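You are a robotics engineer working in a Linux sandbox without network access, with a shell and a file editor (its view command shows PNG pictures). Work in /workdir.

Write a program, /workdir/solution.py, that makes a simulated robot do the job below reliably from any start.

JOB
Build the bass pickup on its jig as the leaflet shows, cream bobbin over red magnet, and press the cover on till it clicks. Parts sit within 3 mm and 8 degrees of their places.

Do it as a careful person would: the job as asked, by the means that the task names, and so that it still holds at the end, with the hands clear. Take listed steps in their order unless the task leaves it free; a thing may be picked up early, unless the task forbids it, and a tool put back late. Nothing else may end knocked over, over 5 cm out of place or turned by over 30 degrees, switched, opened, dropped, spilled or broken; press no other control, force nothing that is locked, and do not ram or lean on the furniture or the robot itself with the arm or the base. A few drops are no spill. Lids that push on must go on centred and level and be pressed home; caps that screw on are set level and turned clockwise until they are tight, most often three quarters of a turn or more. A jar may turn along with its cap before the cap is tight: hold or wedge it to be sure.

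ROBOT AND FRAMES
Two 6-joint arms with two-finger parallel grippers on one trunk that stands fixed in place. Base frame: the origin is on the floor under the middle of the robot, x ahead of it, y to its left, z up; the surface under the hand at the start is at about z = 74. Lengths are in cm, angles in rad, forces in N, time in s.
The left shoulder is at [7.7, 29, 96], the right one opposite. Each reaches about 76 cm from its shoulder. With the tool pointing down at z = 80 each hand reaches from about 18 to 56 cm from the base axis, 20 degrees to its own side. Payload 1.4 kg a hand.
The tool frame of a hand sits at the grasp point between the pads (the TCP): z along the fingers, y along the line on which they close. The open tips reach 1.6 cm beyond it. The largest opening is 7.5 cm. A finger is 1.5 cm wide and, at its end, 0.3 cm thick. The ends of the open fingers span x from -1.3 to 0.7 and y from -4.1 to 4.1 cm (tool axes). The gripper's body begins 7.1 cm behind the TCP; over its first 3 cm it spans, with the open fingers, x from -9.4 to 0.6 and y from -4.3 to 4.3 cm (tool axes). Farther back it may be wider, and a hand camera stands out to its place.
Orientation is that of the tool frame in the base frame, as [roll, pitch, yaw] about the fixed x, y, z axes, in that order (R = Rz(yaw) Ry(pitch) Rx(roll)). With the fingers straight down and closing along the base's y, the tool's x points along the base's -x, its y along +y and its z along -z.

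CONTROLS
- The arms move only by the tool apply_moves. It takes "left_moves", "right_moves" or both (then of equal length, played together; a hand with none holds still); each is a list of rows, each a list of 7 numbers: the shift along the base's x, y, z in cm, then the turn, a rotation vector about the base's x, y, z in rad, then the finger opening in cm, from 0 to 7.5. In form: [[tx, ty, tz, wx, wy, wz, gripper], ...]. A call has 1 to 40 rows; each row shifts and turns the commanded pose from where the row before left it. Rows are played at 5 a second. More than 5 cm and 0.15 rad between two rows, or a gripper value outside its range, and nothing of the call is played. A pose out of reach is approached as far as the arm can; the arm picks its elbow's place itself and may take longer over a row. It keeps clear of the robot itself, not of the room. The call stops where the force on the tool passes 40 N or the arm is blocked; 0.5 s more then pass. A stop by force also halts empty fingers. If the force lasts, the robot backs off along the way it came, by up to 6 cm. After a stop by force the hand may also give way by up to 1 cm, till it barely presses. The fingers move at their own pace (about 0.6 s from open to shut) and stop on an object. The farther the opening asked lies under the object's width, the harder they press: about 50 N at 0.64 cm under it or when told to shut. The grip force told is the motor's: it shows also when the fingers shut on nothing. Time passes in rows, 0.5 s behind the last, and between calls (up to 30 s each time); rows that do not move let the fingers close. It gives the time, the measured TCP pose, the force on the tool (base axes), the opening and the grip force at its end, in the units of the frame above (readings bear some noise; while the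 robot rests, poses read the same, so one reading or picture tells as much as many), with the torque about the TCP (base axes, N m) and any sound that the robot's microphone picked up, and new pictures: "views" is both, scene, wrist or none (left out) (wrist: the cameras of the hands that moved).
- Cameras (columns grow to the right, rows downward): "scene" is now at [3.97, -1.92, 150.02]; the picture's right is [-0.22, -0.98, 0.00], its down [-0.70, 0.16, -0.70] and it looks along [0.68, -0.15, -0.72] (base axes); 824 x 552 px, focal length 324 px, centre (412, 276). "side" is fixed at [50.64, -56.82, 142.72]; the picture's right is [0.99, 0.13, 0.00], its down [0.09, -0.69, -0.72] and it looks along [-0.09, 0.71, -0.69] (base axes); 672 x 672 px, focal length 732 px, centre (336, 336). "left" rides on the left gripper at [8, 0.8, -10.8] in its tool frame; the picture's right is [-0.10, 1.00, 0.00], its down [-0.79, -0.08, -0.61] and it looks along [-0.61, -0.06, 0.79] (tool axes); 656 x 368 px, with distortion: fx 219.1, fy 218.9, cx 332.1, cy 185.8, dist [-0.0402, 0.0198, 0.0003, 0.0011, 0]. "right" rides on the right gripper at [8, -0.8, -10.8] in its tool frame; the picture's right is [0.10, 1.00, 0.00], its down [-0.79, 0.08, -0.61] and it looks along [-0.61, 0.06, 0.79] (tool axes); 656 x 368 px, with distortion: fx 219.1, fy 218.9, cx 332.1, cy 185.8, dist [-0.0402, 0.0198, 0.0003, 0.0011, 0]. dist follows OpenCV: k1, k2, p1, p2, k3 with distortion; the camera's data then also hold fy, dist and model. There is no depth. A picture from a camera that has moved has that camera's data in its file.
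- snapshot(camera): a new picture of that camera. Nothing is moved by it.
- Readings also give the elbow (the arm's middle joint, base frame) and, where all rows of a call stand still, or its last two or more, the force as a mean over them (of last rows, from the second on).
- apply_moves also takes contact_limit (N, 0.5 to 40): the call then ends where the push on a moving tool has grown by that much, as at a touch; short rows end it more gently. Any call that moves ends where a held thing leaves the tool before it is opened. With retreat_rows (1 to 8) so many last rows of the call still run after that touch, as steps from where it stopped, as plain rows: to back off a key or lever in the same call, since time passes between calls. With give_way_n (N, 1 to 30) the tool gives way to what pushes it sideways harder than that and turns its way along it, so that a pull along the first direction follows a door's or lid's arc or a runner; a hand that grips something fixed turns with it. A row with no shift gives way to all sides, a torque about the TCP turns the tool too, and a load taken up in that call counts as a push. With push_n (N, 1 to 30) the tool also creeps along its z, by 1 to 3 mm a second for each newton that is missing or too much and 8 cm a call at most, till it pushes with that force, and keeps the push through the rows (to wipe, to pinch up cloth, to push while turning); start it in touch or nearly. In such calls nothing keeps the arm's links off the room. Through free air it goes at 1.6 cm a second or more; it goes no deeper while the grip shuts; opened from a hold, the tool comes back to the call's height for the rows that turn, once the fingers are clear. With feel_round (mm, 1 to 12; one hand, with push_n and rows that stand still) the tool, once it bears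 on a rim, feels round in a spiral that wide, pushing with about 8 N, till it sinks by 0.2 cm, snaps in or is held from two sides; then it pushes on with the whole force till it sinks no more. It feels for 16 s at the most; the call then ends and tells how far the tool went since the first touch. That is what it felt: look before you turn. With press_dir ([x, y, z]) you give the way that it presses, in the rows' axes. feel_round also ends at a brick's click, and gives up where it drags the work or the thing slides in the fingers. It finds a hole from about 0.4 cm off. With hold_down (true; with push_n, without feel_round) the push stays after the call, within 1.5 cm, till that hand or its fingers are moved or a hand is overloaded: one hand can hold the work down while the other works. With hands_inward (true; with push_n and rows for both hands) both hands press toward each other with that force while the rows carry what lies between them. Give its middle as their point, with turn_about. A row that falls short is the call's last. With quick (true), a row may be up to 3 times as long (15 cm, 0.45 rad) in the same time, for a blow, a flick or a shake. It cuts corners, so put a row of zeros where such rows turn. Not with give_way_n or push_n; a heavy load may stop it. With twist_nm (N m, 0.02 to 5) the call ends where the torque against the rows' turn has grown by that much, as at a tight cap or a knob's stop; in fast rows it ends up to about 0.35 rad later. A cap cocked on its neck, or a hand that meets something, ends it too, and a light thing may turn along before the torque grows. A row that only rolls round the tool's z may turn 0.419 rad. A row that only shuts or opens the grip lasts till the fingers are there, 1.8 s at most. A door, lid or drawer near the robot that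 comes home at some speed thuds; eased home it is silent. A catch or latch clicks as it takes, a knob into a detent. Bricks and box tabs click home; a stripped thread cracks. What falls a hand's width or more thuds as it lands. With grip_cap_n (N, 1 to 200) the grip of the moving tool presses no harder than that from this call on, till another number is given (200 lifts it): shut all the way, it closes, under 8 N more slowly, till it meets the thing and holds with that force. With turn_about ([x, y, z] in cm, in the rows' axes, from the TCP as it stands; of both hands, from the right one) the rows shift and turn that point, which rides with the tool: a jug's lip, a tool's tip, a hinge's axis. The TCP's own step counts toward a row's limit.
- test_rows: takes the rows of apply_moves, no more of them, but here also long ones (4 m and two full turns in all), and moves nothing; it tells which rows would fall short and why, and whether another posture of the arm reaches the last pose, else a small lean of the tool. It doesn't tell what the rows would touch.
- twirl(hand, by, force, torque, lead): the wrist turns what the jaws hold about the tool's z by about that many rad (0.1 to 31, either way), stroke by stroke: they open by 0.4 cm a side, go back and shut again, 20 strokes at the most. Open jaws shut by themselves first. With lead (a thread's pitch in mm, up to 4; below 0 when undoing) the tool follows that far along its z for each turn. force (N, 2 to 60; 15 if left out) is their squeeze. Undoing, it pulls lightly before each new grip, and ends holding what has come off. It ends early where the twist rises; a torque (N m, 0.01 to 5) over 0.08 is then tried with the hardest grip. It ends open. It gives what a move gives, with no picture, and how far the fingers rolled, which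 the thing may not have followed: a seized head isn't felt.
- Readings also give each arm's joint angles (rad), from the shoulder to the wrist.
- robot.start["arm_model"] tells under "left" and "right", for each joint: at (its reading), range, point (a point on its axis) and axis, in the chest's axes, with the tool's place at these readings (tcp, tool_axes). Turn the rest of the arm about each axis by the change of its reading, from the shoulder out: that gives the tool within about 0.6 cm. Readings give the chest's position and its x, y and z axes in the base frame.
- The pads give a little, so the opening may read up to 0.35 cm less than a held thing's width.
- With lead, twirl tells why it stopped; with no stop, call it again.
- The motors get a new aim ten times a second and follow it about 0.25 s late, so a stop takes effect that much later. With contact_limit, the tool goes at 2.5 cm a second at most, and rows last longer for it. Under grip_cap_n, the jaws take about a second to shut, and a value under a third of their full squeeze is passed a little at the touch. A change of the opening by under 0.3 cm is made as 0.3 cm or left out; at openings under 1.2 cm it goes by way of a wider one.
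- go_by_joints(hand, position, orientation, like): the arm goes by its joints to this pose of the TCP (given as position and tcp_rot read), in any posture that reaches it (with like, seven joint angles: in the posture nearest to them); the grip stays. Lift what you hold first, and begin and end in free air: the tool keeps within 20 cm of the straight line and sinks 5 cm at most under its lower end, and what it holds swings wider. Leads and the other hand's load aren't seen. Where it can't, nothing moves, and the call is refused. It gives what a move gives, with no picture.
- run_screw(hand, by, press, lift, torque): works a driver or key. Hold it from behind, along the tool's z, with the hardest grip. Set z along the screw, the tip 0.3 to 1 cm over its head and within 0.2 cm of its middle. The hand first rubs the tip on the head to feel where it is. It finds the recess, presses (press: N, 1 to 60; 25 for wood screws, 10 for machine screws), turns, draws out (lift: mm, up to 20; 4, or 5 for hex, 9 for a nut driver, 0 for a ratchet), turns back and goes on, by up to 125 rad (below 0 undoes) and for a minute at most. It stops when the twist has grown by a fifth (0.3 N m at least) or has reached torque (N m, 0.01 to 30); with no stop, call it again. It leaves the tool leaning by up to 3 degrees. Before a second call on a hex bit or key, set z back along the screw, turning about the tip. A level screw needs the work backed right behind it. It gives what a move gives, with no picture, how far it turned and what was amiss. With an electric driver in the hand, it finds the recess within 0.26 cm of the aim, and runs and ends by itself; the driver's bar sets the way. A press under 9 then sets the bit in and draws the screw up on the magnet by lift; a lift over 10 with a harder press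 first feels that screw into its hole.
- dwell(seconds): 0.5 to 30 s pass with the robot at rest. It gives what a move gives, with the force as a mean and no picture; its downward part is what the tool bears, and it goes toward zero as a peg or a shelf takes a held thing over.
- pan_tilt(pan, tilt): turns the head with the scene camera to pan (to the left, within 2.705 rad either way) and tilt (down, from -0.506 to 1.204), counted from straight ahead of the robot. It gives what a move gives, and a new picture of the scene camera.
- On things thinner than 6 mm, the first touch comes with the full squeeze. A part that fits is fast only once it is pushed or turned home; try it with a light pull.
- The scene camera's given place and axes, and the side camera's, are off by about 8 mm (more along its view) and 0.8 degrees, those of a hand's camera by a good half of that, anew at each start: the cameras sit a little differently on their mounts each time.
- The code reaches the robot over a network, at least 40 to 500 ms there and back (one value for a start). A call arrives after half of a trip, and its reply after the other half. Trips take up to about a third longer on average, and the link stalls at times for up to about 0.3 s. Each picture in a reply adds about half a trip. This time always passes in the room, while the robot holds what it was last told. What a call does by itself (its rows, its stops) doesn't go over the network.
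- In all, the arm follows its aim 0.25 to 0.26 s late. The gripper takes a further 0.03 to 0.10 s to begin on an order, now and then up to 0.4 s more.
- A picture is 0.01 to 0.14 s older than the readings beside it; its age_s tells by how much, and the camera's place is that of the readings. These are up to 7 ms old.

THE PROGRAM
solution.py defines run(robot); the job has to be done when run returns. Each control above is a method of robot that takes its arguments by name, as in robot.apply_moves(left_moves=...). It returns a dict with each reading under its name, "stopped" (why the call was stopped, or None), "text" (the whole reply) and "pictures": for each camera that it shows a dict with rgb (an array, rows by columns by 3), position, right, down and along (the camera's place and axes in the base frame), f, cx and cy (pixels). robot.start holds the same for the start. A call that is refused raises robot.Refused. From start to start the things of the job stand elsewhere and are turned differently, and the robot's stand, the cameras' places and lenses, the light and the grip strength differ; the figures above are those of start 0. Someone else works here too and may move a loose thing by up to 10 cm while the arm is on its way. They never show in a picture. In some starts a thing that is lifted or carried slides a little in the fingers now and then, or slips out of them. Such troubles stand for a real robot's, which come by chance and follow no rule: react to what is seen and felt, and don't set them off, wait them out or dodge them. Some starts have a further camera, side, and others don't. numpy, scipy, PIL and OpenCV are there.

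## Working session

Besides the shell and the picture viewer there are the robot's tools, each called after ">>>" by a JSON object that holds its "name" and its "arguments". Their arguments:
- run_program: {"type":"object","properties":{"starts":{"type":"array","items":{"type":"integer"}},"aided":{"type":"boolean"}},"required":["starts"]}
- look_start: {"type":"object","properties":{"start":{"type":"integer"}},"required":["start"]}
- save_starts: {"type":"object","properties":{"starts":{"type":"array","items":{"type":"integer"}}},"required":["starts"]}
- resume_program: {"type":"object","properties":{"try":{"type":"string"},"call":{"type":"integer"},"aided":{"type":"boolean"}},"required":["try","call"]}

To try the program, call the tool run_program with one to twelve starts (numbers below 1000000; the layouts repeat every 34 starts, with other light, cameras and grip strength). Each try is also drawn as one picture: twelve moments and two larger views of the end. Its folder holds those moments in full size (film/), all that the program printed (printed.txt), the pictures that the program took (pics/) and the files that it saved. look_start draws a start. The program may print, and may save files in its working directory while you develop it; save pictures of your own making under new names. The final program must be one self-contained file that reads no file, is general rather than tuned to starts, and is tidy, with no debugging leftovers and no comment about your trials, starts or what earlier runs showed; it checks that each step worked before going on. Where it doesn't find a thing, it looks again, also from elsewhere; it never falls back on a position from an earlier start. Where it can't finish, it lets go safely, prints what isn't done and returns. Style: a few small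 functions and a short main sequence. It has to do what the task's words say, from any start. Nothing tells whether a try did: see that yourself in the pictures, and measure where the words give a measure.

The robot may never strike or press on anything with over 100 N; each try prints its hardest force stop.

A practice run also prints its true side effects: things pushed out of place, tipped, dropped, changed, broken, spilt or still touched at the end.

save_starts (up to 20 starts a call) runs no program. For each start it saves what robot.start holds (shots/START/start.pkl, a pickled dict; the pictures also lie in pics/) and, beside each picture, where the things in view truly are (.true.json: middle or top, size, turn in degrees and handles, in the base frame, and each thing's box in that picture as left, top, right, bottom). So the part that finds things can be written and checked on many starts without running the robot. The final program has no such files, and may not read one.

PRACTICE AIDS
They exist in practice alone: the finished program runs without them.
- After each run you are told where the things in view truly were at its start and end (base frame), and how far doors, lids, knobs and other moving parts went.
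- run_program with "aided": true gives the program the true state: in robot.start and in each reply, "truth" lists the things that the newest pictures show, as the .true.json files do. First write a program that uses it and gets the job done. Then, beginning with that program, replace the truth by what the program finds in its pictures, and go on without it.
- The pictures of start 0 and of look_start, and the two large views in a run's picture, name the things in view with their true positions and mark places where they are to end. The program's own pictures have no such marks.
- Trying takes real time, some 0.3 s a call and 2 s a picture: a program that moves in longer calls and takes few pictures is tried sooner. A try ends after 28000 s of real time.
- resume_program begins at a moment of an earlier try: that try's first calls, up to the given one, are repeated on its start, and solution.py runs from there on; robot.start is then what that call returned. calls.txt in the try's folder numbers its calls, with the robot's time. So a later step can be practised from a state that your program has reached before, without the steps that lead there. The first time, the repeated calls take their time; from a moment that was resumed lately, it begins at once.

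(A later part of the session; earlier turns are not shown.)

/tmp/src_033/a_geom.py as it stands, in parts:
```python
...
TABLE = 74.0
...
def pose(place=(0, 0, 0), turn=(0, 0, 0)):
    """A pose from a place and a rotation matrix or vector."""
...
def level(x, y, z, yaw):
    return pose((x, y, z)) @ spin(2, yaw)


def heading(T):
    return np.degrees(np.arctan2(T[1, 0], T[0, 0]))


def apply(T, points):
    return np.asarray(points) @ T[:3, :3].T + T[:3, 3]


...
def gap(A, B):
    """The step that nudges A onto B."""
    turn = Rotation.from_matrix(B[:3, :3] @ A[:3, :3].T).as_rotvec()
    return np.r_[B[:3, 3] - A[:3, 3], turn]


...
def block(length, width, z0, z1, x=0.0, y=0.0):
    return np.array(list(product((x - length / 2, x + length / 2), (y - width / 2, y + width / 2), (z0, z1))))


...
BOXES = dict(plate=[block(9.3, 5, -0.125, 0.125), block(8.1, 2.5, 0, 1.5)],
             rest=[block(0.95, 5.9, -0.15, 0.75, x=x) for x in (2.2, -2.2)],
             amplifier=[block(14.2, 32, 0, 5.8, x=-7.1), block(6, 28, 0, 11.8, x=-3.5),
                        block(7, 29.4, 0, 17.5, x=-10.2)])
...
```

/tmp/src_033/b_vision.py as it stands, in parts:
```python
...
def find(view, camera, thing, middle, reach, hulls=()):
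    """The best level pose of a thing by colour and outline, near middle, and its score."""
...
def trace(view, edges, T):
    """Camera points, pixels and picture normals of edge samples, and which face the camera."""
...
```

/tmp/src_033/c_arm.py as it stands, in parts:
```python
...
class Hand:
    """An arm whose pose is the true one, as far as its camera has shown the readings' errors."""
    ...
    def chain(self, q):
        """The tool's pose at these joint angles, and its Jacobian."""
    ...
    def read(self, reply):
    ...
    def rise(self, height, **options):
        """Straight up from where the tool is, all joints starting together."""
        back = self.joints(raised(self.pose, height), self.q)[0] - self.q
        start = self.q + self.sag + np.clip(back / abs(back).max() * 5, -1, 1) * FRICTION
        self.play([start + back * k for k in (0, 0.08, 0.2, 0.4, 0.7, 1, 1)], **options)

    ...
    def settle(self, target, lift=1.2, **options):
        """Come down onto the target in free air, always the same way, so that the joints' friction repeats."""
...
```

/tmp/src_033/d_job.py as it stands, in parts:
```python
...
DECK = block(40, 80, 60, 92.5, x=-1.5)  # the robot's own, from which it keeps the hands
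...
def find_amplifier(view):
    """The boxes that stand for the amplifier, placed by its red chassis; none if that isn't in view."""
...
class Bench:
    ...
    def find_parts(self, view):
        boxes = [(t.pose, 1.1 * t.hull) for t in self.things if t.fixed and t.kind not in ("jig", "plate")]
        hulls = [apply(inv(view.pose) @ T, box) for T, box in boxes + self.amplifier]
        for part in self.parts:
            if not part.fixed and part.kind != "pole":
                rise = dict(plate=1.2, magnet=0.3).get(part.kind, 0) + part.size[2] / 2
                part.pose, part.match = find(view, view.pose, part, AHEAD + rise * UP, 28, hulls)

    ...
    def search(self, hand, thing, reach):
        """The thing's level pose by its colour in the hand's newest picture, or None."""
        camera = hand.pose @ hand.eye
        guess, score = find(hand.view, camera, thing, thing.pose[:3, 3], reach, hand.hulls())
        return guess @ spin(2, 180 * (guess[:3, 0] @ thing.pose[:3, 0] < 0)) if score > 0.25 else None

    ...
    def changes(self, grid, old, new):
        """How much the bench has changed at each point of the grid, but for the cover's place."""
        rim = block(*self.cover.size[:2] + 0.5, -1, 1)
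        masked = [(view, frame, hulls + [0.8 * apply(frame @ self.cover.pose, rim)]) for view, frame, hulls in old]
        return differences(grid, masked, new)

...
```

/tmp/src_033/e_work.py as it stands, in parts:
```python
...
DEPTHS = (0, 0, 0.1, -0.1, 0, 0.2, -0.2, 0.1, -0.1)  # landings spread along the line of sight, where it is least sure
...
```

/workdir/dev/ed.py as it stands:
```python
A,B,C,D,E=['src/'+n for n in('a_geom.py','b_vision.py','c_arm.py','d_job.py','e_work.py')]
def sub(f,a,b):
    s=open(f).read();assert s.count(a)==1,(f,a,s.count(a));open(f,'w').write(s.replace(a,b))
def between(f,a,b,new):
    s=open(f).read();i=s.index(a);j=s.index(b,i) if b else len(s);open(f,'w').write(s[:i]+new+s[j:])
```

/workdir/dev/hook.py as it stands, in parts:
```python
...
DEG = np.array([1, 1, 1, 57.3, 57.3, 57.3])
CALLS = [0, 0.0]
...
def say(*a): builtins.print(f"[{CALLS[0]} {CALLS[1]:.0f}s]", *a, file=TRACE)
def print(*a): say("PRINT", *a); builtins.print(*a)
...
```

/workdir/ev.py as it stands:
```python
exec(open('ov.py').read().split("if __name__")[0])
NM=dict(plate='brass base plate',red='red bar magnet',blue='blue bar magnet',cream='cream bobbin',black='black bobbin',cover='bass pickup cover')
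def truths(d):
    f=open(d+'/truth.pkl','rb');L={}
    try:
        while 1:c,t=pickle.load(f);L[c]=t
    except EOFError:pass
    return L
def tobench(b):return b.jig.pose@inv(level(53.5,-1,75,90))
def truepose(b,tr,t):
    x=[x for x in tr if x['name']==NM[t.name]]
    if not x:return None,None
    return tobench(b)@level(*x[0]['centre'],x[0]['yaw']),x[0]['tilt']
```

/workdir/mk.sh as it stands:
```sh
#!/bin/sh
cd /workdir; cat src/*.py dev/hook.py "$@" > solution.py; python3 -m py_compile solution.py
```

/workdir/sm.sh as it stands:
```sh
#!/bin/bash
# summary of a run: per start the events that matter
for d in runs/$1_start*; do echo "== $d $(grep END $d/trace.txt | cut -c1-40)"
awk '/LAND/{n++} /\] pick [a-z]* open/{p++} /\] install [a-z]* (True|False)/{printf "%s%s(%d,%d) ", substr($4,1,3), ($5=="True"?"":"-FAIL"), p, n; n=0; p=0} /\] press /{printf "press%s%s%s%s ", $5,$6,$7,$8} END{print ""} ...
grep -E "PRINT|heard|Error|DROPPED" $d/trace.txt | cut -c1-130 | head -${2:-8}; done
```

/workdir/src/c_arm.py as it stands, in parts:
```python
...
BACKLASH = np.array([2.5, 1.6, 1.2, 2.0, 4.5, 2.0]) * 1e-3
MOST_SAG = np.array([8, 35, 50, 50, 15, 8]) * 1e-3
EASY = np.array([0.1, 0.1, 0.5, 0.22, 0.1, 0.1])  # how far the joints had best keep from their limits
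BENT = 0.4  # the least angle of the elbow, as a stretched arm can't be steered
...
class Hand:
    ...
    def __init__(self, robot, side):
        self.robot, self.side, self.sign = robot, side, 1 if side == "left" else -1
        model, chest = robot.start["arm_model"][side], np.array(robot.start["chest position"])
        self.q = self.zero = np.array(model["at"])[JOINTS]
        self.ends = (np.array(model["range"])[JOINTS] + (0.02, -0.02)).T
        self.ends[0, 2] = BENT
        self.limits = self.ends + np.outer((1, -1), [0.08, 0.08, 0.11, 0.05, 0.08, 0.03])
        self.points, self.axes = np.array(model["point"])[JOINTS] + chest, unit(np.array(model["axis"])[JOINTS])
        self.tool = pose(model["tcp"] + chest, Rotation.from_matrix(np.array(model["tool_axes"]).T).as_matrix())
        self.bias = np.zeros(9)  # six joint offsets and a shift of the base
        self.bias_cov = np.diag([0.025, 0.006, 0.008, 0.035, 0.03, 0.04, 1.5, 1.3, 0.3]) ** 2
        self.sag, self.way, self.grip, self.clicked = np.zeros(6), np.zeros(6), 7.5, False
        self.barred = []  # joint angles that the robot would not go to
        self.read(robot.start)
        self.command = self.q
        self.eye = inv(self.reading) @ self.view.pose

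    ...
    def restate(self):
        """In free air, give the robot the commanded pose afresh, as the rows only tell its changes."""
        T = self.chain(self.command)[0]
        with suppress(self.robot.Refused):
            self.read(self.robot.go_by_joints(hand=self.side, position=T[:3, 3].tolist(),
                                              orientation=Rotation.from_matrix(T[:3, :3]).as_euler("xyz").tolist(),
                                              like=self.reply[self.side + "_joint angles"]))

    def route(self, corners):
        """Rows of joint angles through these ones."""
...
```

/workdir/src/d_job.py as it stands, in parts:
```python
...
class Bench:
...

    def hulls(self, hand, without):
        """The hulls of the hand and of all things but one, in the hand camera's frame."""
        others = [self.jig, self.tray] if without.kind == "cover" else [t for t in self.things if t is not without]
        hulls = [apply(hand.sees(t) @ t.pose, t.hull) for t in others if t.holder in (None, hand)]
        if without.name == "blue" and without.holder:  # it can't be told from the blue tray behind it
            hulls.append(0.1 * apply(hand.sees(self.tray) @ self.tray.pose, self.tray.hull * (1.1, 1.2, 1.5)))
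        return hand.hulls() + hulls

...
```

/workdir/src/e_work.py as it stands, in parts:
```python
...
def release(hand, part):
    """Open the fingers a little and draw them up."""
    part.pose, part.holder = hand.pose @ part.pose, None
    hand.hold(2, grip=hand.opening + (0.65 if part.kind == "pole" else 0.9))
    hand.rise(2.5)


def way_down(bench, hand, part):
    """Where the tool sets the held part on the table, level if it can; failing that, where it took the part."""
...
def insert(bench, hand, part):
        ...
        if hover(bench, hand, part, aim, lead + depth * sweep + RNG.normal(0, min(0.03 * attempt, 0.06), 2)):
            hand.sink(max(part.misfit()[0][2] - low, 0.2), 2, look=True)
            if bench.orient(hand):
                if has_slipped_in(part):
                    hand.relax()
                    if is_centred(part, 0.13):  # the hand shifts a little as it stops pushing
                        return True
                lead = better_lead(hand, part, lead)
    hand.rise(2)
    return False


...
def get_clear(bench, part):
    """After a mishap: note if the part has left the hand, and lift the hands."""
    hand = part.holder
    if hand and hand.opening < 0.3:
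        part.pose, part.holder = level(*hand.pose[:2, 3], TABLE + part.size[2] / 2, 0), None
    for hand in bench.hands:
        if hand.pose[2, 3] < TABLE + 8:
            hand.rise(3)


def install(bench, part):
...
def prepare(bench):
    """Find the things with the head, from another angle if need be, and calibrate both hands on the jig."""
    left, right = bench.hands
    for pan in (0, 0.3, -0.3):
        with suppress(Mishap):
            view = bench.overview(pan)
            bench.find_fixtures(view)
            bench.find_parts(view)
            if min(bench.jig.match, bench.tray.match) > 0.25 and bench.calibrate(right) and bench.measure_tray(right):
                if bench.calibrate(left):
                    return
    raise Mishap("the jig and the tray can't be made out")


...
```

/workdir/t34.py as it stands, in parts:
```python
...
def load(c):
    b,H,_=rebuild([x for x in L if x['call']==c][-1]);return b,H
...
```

```bash
cd /workdir && python3 - <<'E'
import pickle,numpy as np,glob
np.set_printoptions(precision=1,suppress=True,linewidth=220)
A={'left':[], 'right':[]}
for d in sorted(glob.glob('runs/03[1234]_start*')):
    f=open(d+'/settle.pkl','rb');L=[]
    while True:
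        try:L.append(pickle.load(f))
        except EOFError:break
    for s in A:
        R=[r['sag'] for r in L if r['side']==s]
        if len(R)>8:A[s].append(np.mean(R[2:8],0)*1e3)
for s in A:print(s,np.median(A[s],0),np.std(A[s],0))
E
grep -n "amplifier" src/*.py dev/*.py t54.py | cut -c1-170; grep -n "go_by_joints" runs/034_start123/calls.txt | head -5; head -12 runs/034_start123/calls.txt | cut -c1-200
```

```text
left [ -0.3  -1.9 -13.8   7.8  -2.1   0.6] [0.8 4.6 4.1 4.5 1.3 1.8]
right [ -0.8  -2.5 -17.4   6.1  -6.9   0.4] [0.8 2.3 3.8 3.3 2.6 1.7]
src/a_geom.py:181:             amplifier=[block(14.2, 32, 0, 5.8, x=-7.1), block(6, 28, 0, 11.8, x=-3.5),
src/b_vision.py:8:               black=(-0.55, -0.24, -0.4), cover=(-0.8, -0.28, -0.41), amplifier=(-0.55, 0.36, -0.36))
src/d_job.py:37:def find_amplifier(view):
src/d_job.py:38:    """The boxes that stand for the amplifier, placed by its red chassis; none if that isn't in view."""
src/d_job.py:39:    grid, alike = colour_map(view, view.pose, "amplifier", AHEAD + 5 * UP, 45)
src/d_job.py:46:    return [(pose((chassis[:, 0].max(), end + np.copysign(16, end), TABLE)), box) for box in BOXES["amplifier"]]
src/d_job.py:56:        self.parts, self.amplifier, self.surveyed = [], [], None
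src/d_job.py:77:        boxes += self.amplifier + [(pose(), DECK)]
src/d_job.py:117:        """The jig with its red side, the tray with its poles, the magnets' rest and the amplifier."""
src/d_job.py:129:        self.amplifier = find_amplifier(view)
src/d_job.py:133:        hulls = [apply(inv(view.pose) @ T, box) for T, box in boxes + self.amplifier]
dev/state.py:13:    b.amplifier = [(b.jig.pose @ inv(level(53.5, -1, 75, 90)) @ pose((52.4, 41, TABLE)), box) for box in BOXES["amplifier"]]
t54.py:8:    b.amplifier=[(pose((52.5,41,74)),x) for x in BOXES['amplifier']]
t54.py:11:    b2=Bench(B0);b2.find_fixtures(View(j));b.amplifier=b2.amplifier
t54.py:15:    b=full(f'runs/024_start{s}',c);print(s,'amp',b.amplifier[0][0][:3,3],'jig',b.jig.pose[:3,3],'cover',b.cover.pose[:3,3],heading(b.cover.pose))
t54.py:22:  b=full('runs/024_start54',44);r=b.parts[1];print('rest',b.rest.pose[:3,3],heading(b.rest.pose),'red',r.pose[:3,3],'blue',b.parts[2].pose[:3,3],'amp',b.amplifi
2:2 4.3 s go_by_joints
4:4 8.1 s go_by_joints
10:10 32.4 s go_by_joints
17:17 57.1 s go_by_joints
38:38 115.3 s go_by_joints
1 3.4 s apply_moves
2 4.3 s go_by_joints
3 7.2 s apply_moves
4 8.1 s go_by_joints
5 9.4 s pan_tilt
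6 17.6 s apply_moves
7 21.9 s apply_moves
8 26.9 s apply_moves
9 31.4 s apply_moves
10 32.4 s go_by_joints
11 36.9 s apply_moves
12 41.6 s apply_moves
```

```bash
cd /workdir && python3 - <<'E'
exec(open('dev/ed.py').read())
sub(C,'''MOST_SAG = np.array([8, 35, 50, 50, 15, 8]) * 1e-3
''','''USUAL_SAG = np.array([0, -2, -16, 7, 0, 0]) * 1e-3  # how far the commands must lead to bear the arm's weight
MOST_SAG = np.array([8, 35, 50, 50, 15, 8]) * 1e-3
''')
sub(C,'''self.sag, self.way, self.grip, self.clicked = np.zeros(6), np.zeros(6), 7.5, False''','''self.sag, self.way, self.grip, self.clicked = USUAL_SAG, np.zeros(6), 7.5, False''')
sub(C,'''        """In free air, give the robot the commanded pose afresh, as the rows only tell its changes."""
        T = self.chain(self.command)[0]
''','''        """In free air, give the robot the commanded pose afresh, since the rows' small errors add up."""
        command = self.q + USUAL_SAG
        T = self.chain(command)[0]
''')
sub(C,'''like=self.reply[self.side + "_joint angles"]))
''','''like=self.reply[self.side + "_joint angles"]))
            self.command, self.sag = command, USUAL_SAG
''')
sub(E,'''    hand.rise(2)
    return False
''','''    hand.rise(2.5)
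    hand.restate()
    return False
''')
sub(E,'''            hand.rise(3)
''','''            hand.rise(3)
            hand.restate()
''')
sub(A,'''             amplifier=[block(14.2''','''             stand=[block(1, 3.4, -1.3, -0.15, x=x) for x in (3, -3)],
             amplifier=[block(14.2''')
sub(D,'self.parts, self.amplifier, self.surveyed = [], [], None','self.parts, self.obstacles, self.surveyed = [], [], None')
sub(D,'boxes += self.amplifier + [(pose(), DECK)]','boxes += self.obstacles + [(pose(), DECK)]')
sub(D,'''        """The jig with its red side, the tray with its poles, the magnets' rest and the amplifier."""
        hulls = []
        for thing in self.jig, self.tray, self.rest:
''','''        """The jig with its red side, the tray with its poles, and the amplifier."""
        hulls = []
        for thing in self.jig, self.tray:
''')
sub(D,'self.amplifier = find_amplifier(view)','self.obstacles = find_amplifier(view)')
sub(D,'for T, box in boxes + self.amplifier]','for T, box in boxes + self.obstacles]')
sub(D,'''    def hulls(self, hand, without):''','''    def find_rests(self, view):
        """The stand under the plate, and the magnets' rest beside it; if that doesn't show, they lie across it."""
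        plate, red, blue = self.parts[:3]
        self.obstacles += [(plate.pose, box) for box in BOXES["stand"]]
        hulls = [apply(inv(view.pose) @ thing.pose, 1.15 * thing.hull) for thing in (self.jig, plate)]
        self.rest.pose, score = find(view, view.pose, self.rest, np.r_[plate.pose[:2, 3], TABLE + 0.15], 13, hulls)
        if score < 0.12:
            self.rest.pose = level(*(red.pose + blue.pose)[:2, 3] / 2, TABLE + 0.15, heading(plate.pose))

    def hulls(self, hand, without):''')
sub(E,'''            bench.find_parts(view)
''','''            bench.find_parts(view)
            bench.find_rests(view)
''')
E
sed -i 's/\.amplifier/.obstacles/g' t54.py dev/state.py
cat > dev/failins.py <<'E'

# ---- dev: fail the first insert of some parts, and log restates
_hs, FAILED = has_slipped_in, {}
_ins = insert
def insert(bench, hand, part):
    global DEPTHS, hover
    key = part.name
    if key in ("cream", "pole", "blue") and key not in FAILED:
        FAILED[key] = 1; d, h = DEPTHS, hover; DEPTHS = (0,)
        hover = lambda *a: h(*a) and False
        try: return _ins(bench, hand, part)
        finally: DEPTHS, hover = d, h
    return _ins(bench, hand, part)
E
cat >> dev/hook.py <<'E'
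_restate = Hand.restate
def restate(H):
    p0, c0, s0 = H.pose, CALLS[0], H.sag; _restate(H)
    if p0[2, 3] < 90: say("  restate", "REFUSED" if CALLS[0] == c0 else "", p0[2, 3].round(1), gap(p0, H.pose) * DEG, (s0 * 1e3).round())
Hand.restate = restate
E
./mk.sh dev/failins.py; awk 'length>120' src/*.py
```

```text
(no output)
```

>>> {"name": "run_program", "arguments": {"starts": [115,123,114,124], "aided": true}}

```text
start 115: the program ran to its end; ended at 1323 s after 500 calls; force stops 0; side effects: none; picture: runs/035_start115/film.png
truly, at the start (base frame, cm): brass base plate middle [44.0, 14.2, 76.0], turned -90.0 degrees; red bar magnet middle [48.9, 11.9, 74.3], turned -92.0 degrees; cream bobbin middle [42.3, 0.6, 74.6], turned -91.0 degrees; blue bar magnet middle [56.8, 16.7, 74.3], turned -83.0 degrees; black bobbin middle [36.5, 2.0, 74.6], turned -68.0 degrees; pole piece middle [48.6, -14.1, 75.5], turned -90.0 degrees; pole piece middle [48.6, -17.9, 75.5], turned -90.0 degrees; pole piece middle [52.2, -14.1, 75.5], turned -90.0 degrees; pole piece middle [52.2, -17.9, 75.5], turned -90.0 degrees; pole piece middle [55.8, -14.1, 75.5], turned -90.0 degrees; pole piece middle [55.8, -17.9, 75.5], turned -90.0 degrees; pole piece middle [59.4, -14.1, 75.5], turned -90.0 degrees; pole piece middle [59.4, -17.9, 75.5], turned -87.0 degrees; bass pickup cover middle [62.5, 14.9, 75.0], turned -95.0 degrees; thumb nut middle [42.1, 27.9, 89.7], turned -90.0 degrees; flannel middle [35.5, -53.4, 76.0], its own corners [[32.0, -41.4, 74.2], [35.3, -52.5, 74.1], [46.6, -61.9, 75.8], [30.9, -51.8, 74.2]], 24% lying open
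truly, at the end (base frame, cm): brass base plate middle [53.5, -1.0, 76.8], turned -90.0 degrees; red bar magnet middle [52.4, -0.9, 76.5], turned -90.0 degrees; cream bobbin middle [52.4, -1.0, 77.4], turned -90.0 degrees; blue bar magnet middle [54.6, -0.9, 76.5], turned -90.0 degrees; black bobbin middle [54.5, -1.0, 77.4], turned -90.0 degrees; pole piece middle [54.6, 0.0, 77.7], turned -91.0 degrees; pole piece middle [54.6, 2.0, 77.7], turned -91.0 degrees; pole piece middle [54.6, -3.9, 77.7], turned -90.0 degrees; pole piece middle [54.6, -1.9, 77.7], turned -91.0 degrees; pole piece middle [52.4, 0.0, 77.7], turned -90.0 degrees; pole piece middle [52.3, 1.9, 77.7], turned -91.0 degrees; pole piece middle [52.4, -3.9, 77.7], turned -90.0 degrees; pole piece middle [52.4, -2.0, 77.7], turned -79.0 degrees; bass pickup cover middle [53.5, -1.0, 77.3], turned -90.0 degrees; thumb nut middle [42.1, 27.9, 89.7], turned -90.0 degrees; valve cage middle [42.1, 38.0, 86.0], turned -90.0 degrees
truly, parts that move: amplifier tone knob turns from -135 (shut) to 135 (open) degrees: -135 at the start, -135 to -135 on the way, -135 at the end
The pickup is built and its cover has clicked.

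start 123: the program ran to its end; ended at 1375 s after 502 calls; force stops 0; side effects: none; picture: runs/035_start123/film.png
truly, at the start (base frame, cm): brass base plate middle [44.0, 14.2, 76.0], turned -90.0 degrees; red bar magnet middle [49.3, 14.5, 74.3], turned -90.0 degrees; cream bobbin middle [44.5, 1.3, 74.6], turned -77.0 degrees; blue bar magnet middle [55.1, 14.2, 75.2], turned -90.0 degrees; black bobbin middle [34.5, -3.7, 74.6], turned -107.0 degrees; pole piece middle [48.6, -14.1, 75.5], turned -90.0 degrees; pole piece middle [48.6, -17.9, 75.5], turned -90.0 degrees; pole piece middle [52.2, -14.1, 75.5], turned -90.0 degrees; pole piece middle [52.2, -17.9, 75.5], turned -90.0 degrees; pole piece middle [55.8, -14.1, 75.5], turned -90.0 degrees; pole piece middle [55.8, -17.9, 75.5], turned -90.0 degrees; pole piece middle [59.4, -14.1, 75.5], turned -81.0 degrees; pole piece middle [59.4, -17.9, 75.5], turned -90.0 degrees; bass pickup cover middle [61.8, 17.6, 75.0], turned -91.0 degrees; thumb nut middle [42.1, 27.9, 89.7], turned -90.0 degrees; rectifier valve middle [42.1, 32.0, 82.6], turned -90.0 degrees
truly, at the end (base frame, cm): brass base plate middle [53.5, -1.0, 76.8], turned -90.0 degrees; red bar magnet middle [52.4, -1.0, 76.5], turned 90.0 degrees; cream bobbin middle [52.4, -1.0, 77.4], turned -90.0 degrees; blue bar magnet middle [54.6, -1.0, 76.5], turned -90.0 degrees; black bobbin middle [54.5, -1.0, 77.4], turned -90.0 degrees; pole piece middle [54.6, -0.1, 77.7], turned -90.0 degrees; pole piece middle [54.6, 1.9, 77.7], turned -94.0 degrees; pole piece middle [54.5, -4.0, 77.7], turned -90.0 degrees; pole piece middle [54.5, -2.0, 77.7], turned -91.0 degrees; pole piece middle [52.3, 0.0,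 77.7], turned -91.0 degrees; pole piece middle [52.4, 1.9, 77.7], turned -90.0 degrees; pole piece middle [52.4, -3.9, 77.7], turned -79.0 degrees; pole piece middle [52.3, -1.9, 77.7], turned -90.0 degrees; bass pickup cover middle [53.5, -1.0, 77.3], turned -90.0 degrees; thumb nut middle [42.1, 27.9, 89.7], turned -90.0 degrees; valve cage middle [42.1, 38.0, 86.0], turned -90.0 degrees
The pickup is built and its cover has clicked.

start 114: the program ran to its end; ended at 1262 s after 480 calls; force stops 0; side effects: none; picture: runs/035_start114/film.png
truly, at the start (base frame, cm): brass base plate middle [44.0, 14.2, 76.0], turned -90.0 degrees; red bar magnet middle [51.5, 14.1, 75.2], turned -86.0 degrees; cream bobbin middle [43.6, 0.1, 74.6], turned -69.0 degrees; blue bar magnet middle [55.7, 14.3, 75.2], turned -93.0 degrees; black bobbin middle [40.3, -15.2, 74.6], turned -116.0 degrees; pole piece middle [48.6, -14.1, 75.5], turned -90.0 degrees; pole piece middle [48.6, -17.9, 75.5], turned -90.0 degrees; pole piece middle [52.2, -14.1, 75.5], turned -90.0 degrees; pole piece middle [52.2, -17.9, 75.5], turned -90.0 degrees; pole piece middle [55.8, -14.1, 75.5], turned -90.0 degrees; pole piece middle [55.8, -17.9, 75.5], turned -90.0 degrees; pole piece middle [59.4, -14.1, 75.5], turned -90.0 degrees; pole piece middle [59.4, -17.9, 75.5], turned -90.0 degrees; bass pickup cover middle [61.2, 15.0, 75.0], turned -86.0 degrees; thumb nut middle [42.1, 27.9, 89.7], turned -90.0 degrees; flannel middle [35.5, -53.4, 76.0], its own corners [[31.9, -41.4, 74.2], [35.3, -52.5, 74.1], [46.6, -61.9, 75.8], [30.9, -51.9, 74.2]], 24% lying open
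truly, at the end (base frame, cm): brass base plate middle [53.5, -1.0, 76.8], turned -90.0 degrees; red bar magnet middle [52.4, -1.1, 76.5], turned -90.0 degrees; cream bobbin middle [52.4, -1.0, 77.4], turned -90.0 degrees; blue bar magnet middle [54.6, -1.1, 76.5], turned -90.0 degrees; black bobbin middle [54.6, -1.0, 77.4], turned -90.0 degrees; pole piece middle [54.6, -0.1, 77.7], turned -90.0 degrees; pole piece middle [54.6, 1.9, 77.7], turned -91.0 degrees; pole piece middle [54.6, -4.0, 77.7], turned -91.0 degrees; pole piece middle [54.6, -2.0, 77.7], turned -100.0 degrees; pole piece middle [52.4, -0.1, 77.7], turned -90.0 degrees; pole piece middle [52.4, 1.9, 77.7], turned -91.0 degrees; pole piece middle [52.4, -4.0, 77.7], turned -91.0 degrees; pole piece middle [52.4, -2.0, 77.7], turned -91.0 degrees; bass pickup cover middle [53.5, -1.0, 77.3], turned -90.0 degrees; thumb nut middle [42.1, 27.9, 89.7], turned -90.0 degrees; valve cage middle [42.1, 38.0, 86.0], turned -90.0 degrees
truly, parts that move: amplifier tone knob turns from -135 (shut) to 135 (open) degrees: -135 at the start, -135 to -135 on the way, -135 at the end
The pickup is built and its cover has clicked.

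start 124: the program ran to its end; ended at 1217 s after 487 calls; force stops 0; side effects: none; picture: runs/035_start124/film.png
truly, at the start (base frame, cm): brass base plate middle [44.0, 14.2, 76.0], turned -90.0 degrees; red bar magnet middle [42.4, 2.2, 74.3], turned -97.0 degrees; cream bobbin middle [37.8, -0.6, 74.6], turned -104.0 degrees; blue bar magnet middle [54.8, 13.9, 75.2], turned -92.0 degrees; black bobbin middle [42.8, -16.3, 74.6], turned -84.0 degrees; pole piece middle [48.6, -14.1, 75.5], turned -90.0 degrees; pole piece middle [48.6, -17.9, 75.5], turned -90.0 degrees; pole piece middle [52.2, -14.1, 75.5], turned -90.0 degrees; pole piece middle [52.2, -17.9, 75.5], turned -90.0 degrees; pole piece middle [55.8, -14.1, 75.5], turned -90.0 degrees; pole piece middle [55.8, -17.9, 75.5], turned -90.0 degrees; pole piece middle [59.4, -14.1, 75.5], turned -90.0 degrees; pole piece middle [59.4, -17.9, 75.5], turned -90.0 degrees; bass pickup cover middle [60.8, 19.2, 75.0], turned -101.0 degrees; thumb nut middle [42.1, 27.9, 89.7], turned -90.0 degrees; flannel middle [35.5, -53.4, 76.0], its own corners [[32.0, -41.4, 74.2], [35.3, -52.5, 74.1], [46.6, -61.9, 75.8], [30.9, -51.8, 74.2]], 24% lying open
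truly, at the end (base frame, cm): brass base plate middle [53.5, -1.0, 76.8], turned -90.0 degrees; red bar magnet middle [52.4, -0.9, 76.5], turned -90.0 degrees; cream bobbin middle [52.4, -0.9, 77.4], turned -90.0 degrees; blue bar magnet middle [54.5, -1.0, 76.5], turned -90.0 degrees; black bobbin middle [54.5, -0.9, 77.4], turned -90.0 degrees; pole piece middle [54.6, 0.0, 77.7], turned -89.0 degrees; pole piece middle [54.6, 2.0, 77.7], turned -90.0 degrees; pole piece middle [54.6, -3.9, 77.7], turned -90.0 degrees; pole piece middle [54.6, -1.9, 77.7], turned -89.0 degrees; pole piece middle [52.4, 0.0, 77.7], turned -90.0 degrees; pole piece middle [52.4, 2.0, 77.7], turned -89.0 degrees; pole piece middle [52.4, -3.9, 77.7], turned -89.0 degrees; pole piece middle [52.4, -1.9, 77.7], turned -90.0 degrees; bass pickup cover middle [53.5, -1.0, 77.3], turned -90.0 degrees; thumb nut middle [42.1, 27.9, 89.7], turned -90.0 degrees; valve cage middle [42.1, 38.0, 86.0], turned -90.0 degrees
The pickup is built and its cover has clicked.
```

```bash
cd /workdir; ./sm.sh 035; grep -H restate runs/035_start*/trace.txt | cut -c5-200
```

```text
== runs/035_start114 [480 1262s] END cpu 71 pics {'left': 29,
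pla(1,1) red(2,1) blu(3,1) cre(2,2) bla(1,1) pol(2,1) pol(1,1) pol(1,1) pol(1,2) pol(1,1) pol(1,1) pol(1,1) pol(1,1) cov(1,1) press(True,('l',22.0,10.7)) 
[476 1253s]   ! apply_moves None heard: snap
[478 1256s] PRINT The pickup is built and its cover has clicked.
== runs/035_start115 [500 1323s] END cpu 70 pics {'left': 70,
pla(1,1) red(2,1) blu(3,1) cre(2,1) bla(1,1) pol(2,1) pol(1,1) pol(1,3) pol(1,1) pol(1,1) pol(1,2) pol(1,1) pol(1,1) cov(1,2) press(True,('l',22.7,12.5)) 
[496 1313s]   ! apply_moves None heard: snap
[498 1317s] PRINT The pickup is built and its cover has clicked.
== runs/035_start123 [502 1375s] END cpu 69 pics {'left': 30,
pla(1,1) red(2,1) blu(3,1) cre(2,1) bla(1,2) pol(2,1) pol(1,1) pol(1,2) pol(1,1) pol(1,3) pol(1,3) pol(1,3) pol(1,1) cov(1,1) press(True,('l',18.9,10.5)) 
[498 1365s]   ! apply_moves None heard: snap
[500 1368s] PRINT The pickup is built and its cover has clicked.
== runs/035_start124 [487 1217s] END cpu 72 pics {'left': 91,
pla(1,1) red(2,1) blu(3,1) cre(2,1) bla(1,1) pol(2,1) pol(1,1) pol(1,1) pol(1,2) pol(1,1) pol(1,1) pol(1,1) pol(1,1) cov(1,8) press(True,('l',18.3,9.3)) 
[483 1208s]   ! apply_moves None heard: snap
[485 1211s] PRINT The pickup is built and its cover has clicked.
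/035_start114/trace.txt:[117 325s]   restate  82.4 [ 0.11  0.06  0.29 -0.   -0.21 -0.03] [  0.   5. -17.   7.  -5.  -3.]
/035_start114/trace.txt:[163 445s]   restate  83.3 [-0.02 -0.05 -0.06 -0.11  0.19  0.02] [  2.  -4. -12.   2.  -2.   2.]
/035_start114/trace.txt:[237 638s]   restate  83.8 [ 0.04  0.03  0.12  0.04 -0.1   0.11] [ 0. -1. -5. -2.  0.  2.]
/035_start115/trace.txt:[118 331s]   restate  82.8 [-0.   -0.02 -0.02 -0.    0.09 -0.07] [ -1.  -1. -22.  15.  -3.  -2.]
/035_start115/trace.txt:[165 453s]   restate  83.2 [ 0.04 -0.04 -0.01 -0.    0.05 -0.08] [  0.   3. -24.  10.  -2.   1.]
/035_start115/trace.txt:[239 647s]   restate  84.1 [-0.04  0.02 -0.01  0.01  0.19  0.01] [ -0.  -2. -12.   7.   1.   2.]
/035_start123/trace.txt:[119 343s]   restate  82.4 [ 0.04 -0.   -0.06 -0.   -0.   -0.06] [ -1.   1. -25.  12.  -4.  -1.]
/035_start123/trace.txt:[160 448s]   restate  83.3 [ 0.08  0.08  0.08  0.07 -0.25  0.03] [  1.   2. -22.   8.  -2.  -5.]
/035_start123/trace.txt:[234 646s]   restate  84.0 [ 0.04 -0.04  0.05 -0.04  0.1  -0.  ] [ -1.   2. -21.  12.  -3.   4.]
/035_start124/trace.txt:[110 283s]   restate  82.3 [ 0.09 -0.02  0.13 -0.12 -0.12  0.  ] [-1. -9.  0. -1. -6. -3.]
/035_start124/trace.txt:[157 401s]   restate  83.1 [ 0.05 -0.08 -0.03 -0.06  0.   -0.06] [  1.  -3. -18.   7.  -4.  -1.]
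/035_start124/trace.txt:[230 583s]   restate  84.2 [ 0.06  0.04  0.14  0.09 -0.09  0.09] [ -0.  -1. -18.  11.  -4.  -2.]
```

```bash
cd /workdir && tail -32 runs/035_start124/trace.txt | cut -c1-200; python3 - <<'E'
import glob,re,numpy as np
rows=[]
for d in sorted(glob.glob('/workdir/runs/03[12345]_start*')):
    cur=None
    for l in open(d+'/trace.txt'):
        m=re.search(r'plan (\w+) (\w+) (\w+) tilt (\d+) yaw (-?\d+)',l)
        if m: cur=m.groups()
        if 'LAND' in l and cur[0]=='cover':
            a,b=re.findall(r'from \[(.*?)\] to \[(.*?)\]',l)[0]
            print(d.split('runs/')[1],cur[1],cur[3:],np.array(a.split(),float),np.array(b.split(),float)) if float(b.split()[2])>1.2 or 0 else rows.append((cur[1],np.array(a.split(),float),np.array(b.split(),float)))
for s in('left','right'):
    R=[r for r in rows if r[0]==s]
    if R:print(s,len(R),np.mean([r[1] for r in R],0).round(2),np.std([r[1] for r in R],0).round(2),np.mean([r[2] for r in R],0).round(2),np.std([r[2] for r in R],0).round(2))
E
```

```text
[402 997s] install pole True
[402 997s] plan pole right True tilt 30 yaw 25 at [0.   0.   0.35] q [16. 60. 65. 28. 85. -7.]
[403 1002s]   r pole 0.52#0 [0.59/614 dh 0.11] d 0.08/0.1 at[ 59.24 -13.16  75.52] 25 0
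[405 1006s]   r pole 0.50#0 [0.57/592 dh 0.04] d 0.02/0.0 at[ 59.23 -13.17  75.53] 25 0
[410 1018s]   r pole* 0.51#0 [0.58/611 dh 0.08] d 0.08/0.2 
[410 1018s] pick pole open 0.78 corner [-0.13 -0.02  0.25]
[411 1022s]   r pole* 0.40#0 [0.58/577 dh 0.18] d 0.00/0.1 
[415 1034s]   LAND [0.57/500 dh 0.04] 0.07/-0.06 0.14/-0.16 0.09/0.21 0.05/-0.09 from [-0.13 -0.13  1.51] to [-0.19 -0.16  0.33  0.14  0.22  0.18] F0.4
[418 1038s]   release [ 0.03 -0.06 -0.06] [0.24 0.09 2.86] sag [ -1. -14.  11.   0.  -7.  -4.]
[425 1052s]   r pole 0.48#0 [0.62/653 dh 0.03] d 0.30/0.8 OFF[-0.04 -0.03 -0.07  0.37 -0.63 -0.  ]
[425 1052s] install pole True
[429 1065s]   l cover 0.77#4(0.78) [0.72/126 dh 0.05] d 0.72/1.6 at[60.73 20.17 74.94] 79 0
[429 1065s] plan cover left True tilt 38 yaw 10 at [0.   0.   0.65] q [ 15.  52.  83.   9. 105.  19.]
[430 1068s]   l cover 0.78#0 [0.79/23 0.81/23 dh 0.00] d 0.15/0.0 at[60.88 20.17 74.95] 79 0
[432 1072s]   l cover 0.80#0 [0.78/22 0.79/22 dh 0.00] d 0.30/0.3 at[60.92 20.45 74.83] 80 0
[435 1079s]   l cover* 0.75#0 [0.78/21 0.79/21 dh 0.00] d 0.13/1.3 
[435 1079s] pick cover open 5.02 corner [ 0.06 -0.09  0.85]
[440 1096s]   LAND [0.70/220 dh 0.05] 0.09/0.08 0.12/-0.26 0.06/-0.10 0.03/-0.03 from [-0.09  0.05  2.58] to [-0.04 -0.04  1.63 -0.   -0.21 -0.04] F5.8
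[445 1111s]   LAND [0.72/219 dh 0.13] 0.08/0.03 0.13/0.23 0.14/0.08 0.07/-0.39 from [-0.19  0.1   2.2 ] to [-0.    0.06  1.69 -0.1  -0.28 -0.13] F1.6
[448 1121s]   LAND [0.71/220 dh 0.10] 0.07/0.39 0.03/0.04 from [0.09 0.06 2.63] to [ 0.06  0.04  1.63  0.22  0.25 -0.34] F5.8
[452 1133s]   LAND [0.73/220 dh 0.08] 0.17/-0.29 0.13/0.15 0.06/-0.13 from [-0.2   0.02  2.48] to [ 0.05 -0.07  1.62 -0.15 -0.37 -0.02] F3.5
[455 1143s]   LAND [0.73/219 dh 0.11] 0.10/-0.04 0.01/0.09 from [-0.31 -0.05  2.68] to [-0.14  0.05  1.69 -0.16 -0.23 -0.18] F4.4
[458 1153s]   LAND [0.70/257 dh 0.12] 0.10/-0.08 0.02/0.03 from [0.11 0.14 2.64] to [ 0.18  0.12  1.8  -0.02 -0.26 -0.41] F4.1
[462 1166s]   LAND [0.74/220 dh 0.10] 0.11/0.01 0.11/-0.06 0.01/-0.04 from [-0.43  0.01  2.56] to [-0.05 -0.07  1.64 -0.18 -0.54 -0.06] F3.9
[467 1182s]   LAND [0.75/219 dh 0.07] 0.10/0.15 0.04/-0.24 0.12/0.35 0.02/-0.09 from [-0.09  0.11  2.53] to [-0.14  0.14  0.61 -0.31  0.51 -0.09] F0.0
[470 1186s]   release [ 0.14 -0.07  0.04] [ 0.25 -0.18  2.88] sag [ -1.  -0. -21.  21.  -5.   0.]
[472 1191s]   l cover 0.55#2(0.57) [0.74/277 dh 0.08] d 0.65/0.0 OFF[ 0.04 -0.06  0.03 -0.    0.   -0.23]
[472 1191s] install cover True
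[483 1208s]   ! apply_moves None heard: snap
[485 1211s] press cover (True, ('l', 18.3, 9.3))
[485 1211s] PRINT The pickup is built and its cover has clicked.
[487 1217s] END cpu 72 pics {'left': 91, 'right': 151, 'scene': 1}
031_start72 left ('43', '-35') [-0.06  0.09  2.54] [ 0.14 -0.05  1.67 -0.46 -0.56  0.12]
031_start82 left ('43', '2') [-0.09  0.1   2.72] [ 0.12  0.05  1.76 -0.42 -0.66  0.06]
031_start87 left ('38', '17') [-0.12  0.08  2.69] [ 0.09  0.04  1.59 -0.03 -0.31 -0.22]
031_start87 left ('38', '17') [-0.2   0.06  2.62] [-0.05  0.06  1.66 -0.11  0.02 -0.16]
032_start97 left ('38', '-33') [-0.07  0.13  2.79] [ 0.12 -0.02  1.56 -0.7  -0.63  0.03]
032_start99 left ('43', '-31') [-0.04  0.01  2.69] [ 0.25 -0.05  1.73 -0.44 -0.75  0.05]
033_start102 left ('38', '-19') [-0.1   0.12  2.82] [ 0.07  0.04  1.77 -0.32 -0.44 -0.17]
034_start120 left ('38', '-7') [0.   0.04 2.72] [ 0.19 -0.04  1.71 -0.56 -0.65  0.  ]
034_start120 left ('38', '-7') [0.01 0.12 2.72] [ 0.14 -0.01  1.66 -0.5  -0.27 -0.08]
034_start121 left ('38', '17') [-0.03  0.05  2.97] [ 0.03 -0.01  1.65 -0.09 -0.   -0.31]
034_start121 left ('38', '17') [ 0.08 -0.01  2.76] [ 0.18 -0.01  1.72 -0.05 -0.18 -0.24]
035_start115 left ('38', '16') [-0.03  0.07  2.62] [ 0.06 -0.04  1.58 -0.3  -0.27 -0.06]
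035_start124 left ('38', '10') [-0.09  0.05  2.58] [-0.04 -0.04  1.63 -0.   -0.21 -0.04]
035_start124 left ('38', '10') [-0.19  0.1   2.2 ] [-0.    0.06  1.69 -0.1  -0.28 -0.13]
035_start124 left ('38', '10') [0.09 0.06 2.63] [ 0.06  0.04  1.63  0.22  0.25 -0.34]
035_start124 left ('38', '10') [-0.2   0.02  2.48] [ 0.05 -0.07  1.62 -0.15 -0.37 -0.02]
035_start124 left ('38', '10') [-0.31 -0.05  2.68] [-0.14  0.05  1.69 -0.16 -0.23 -0.18]
035_start124 left ('38', '10') [0.11 0.14 2.64] [ 0.18  0.12  1.8  -0.02 -0.26 -0.41]
035_start124 left ('38', '10') [-0.43  0.01  2.56] [-0.05 -0.07  1.64 -0.18 -0.54 -0.06]
left 48 [-0.1   0.07  2.6 ] [0.04 0.04 0.12] [-0.1   0.1   0.82 -0.07  0.23 -0.2 ] [0.03 0.02 0.16 0.18 0.21 0.15]
right 1 [-0.05 -0.09  2.57] [0. 0. 0.] [-0.04 -0.18  0.56  0.42  0.14  0.22] [0. 0. 0. 0. 0. 0.]
```

```bash
cd /workdir && rm -rf /tmp/src_036 && cp -r src /tmp/src_036 && cat src/*.py > solution.py && python3 -m py_compile solution.py && awk 'length>120' solution.py; grep -nE "open\(|pickle|truth|TODO|start [0-9]|trial" solution.py; python3 -m pyflakes solution.py 2>&1 | head; wc -l solution.py; md5sum solution.py
cat > chk.py <<'E'
"""Judge the true end state printed by a run (paste-free: reads the folder if the text is there)."""
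E
ls runs/035_start124
```

```text
python3.13: No module named pyflakes
1421 solution.py
7ada8851d2a979d191095609fc559c3f  solution.py
calls.txt
film
film.png
fits.pkl
pics
printed.txt
settle.pkl
solution.py
survey.pkl
trace.txt
truth.pkl
```

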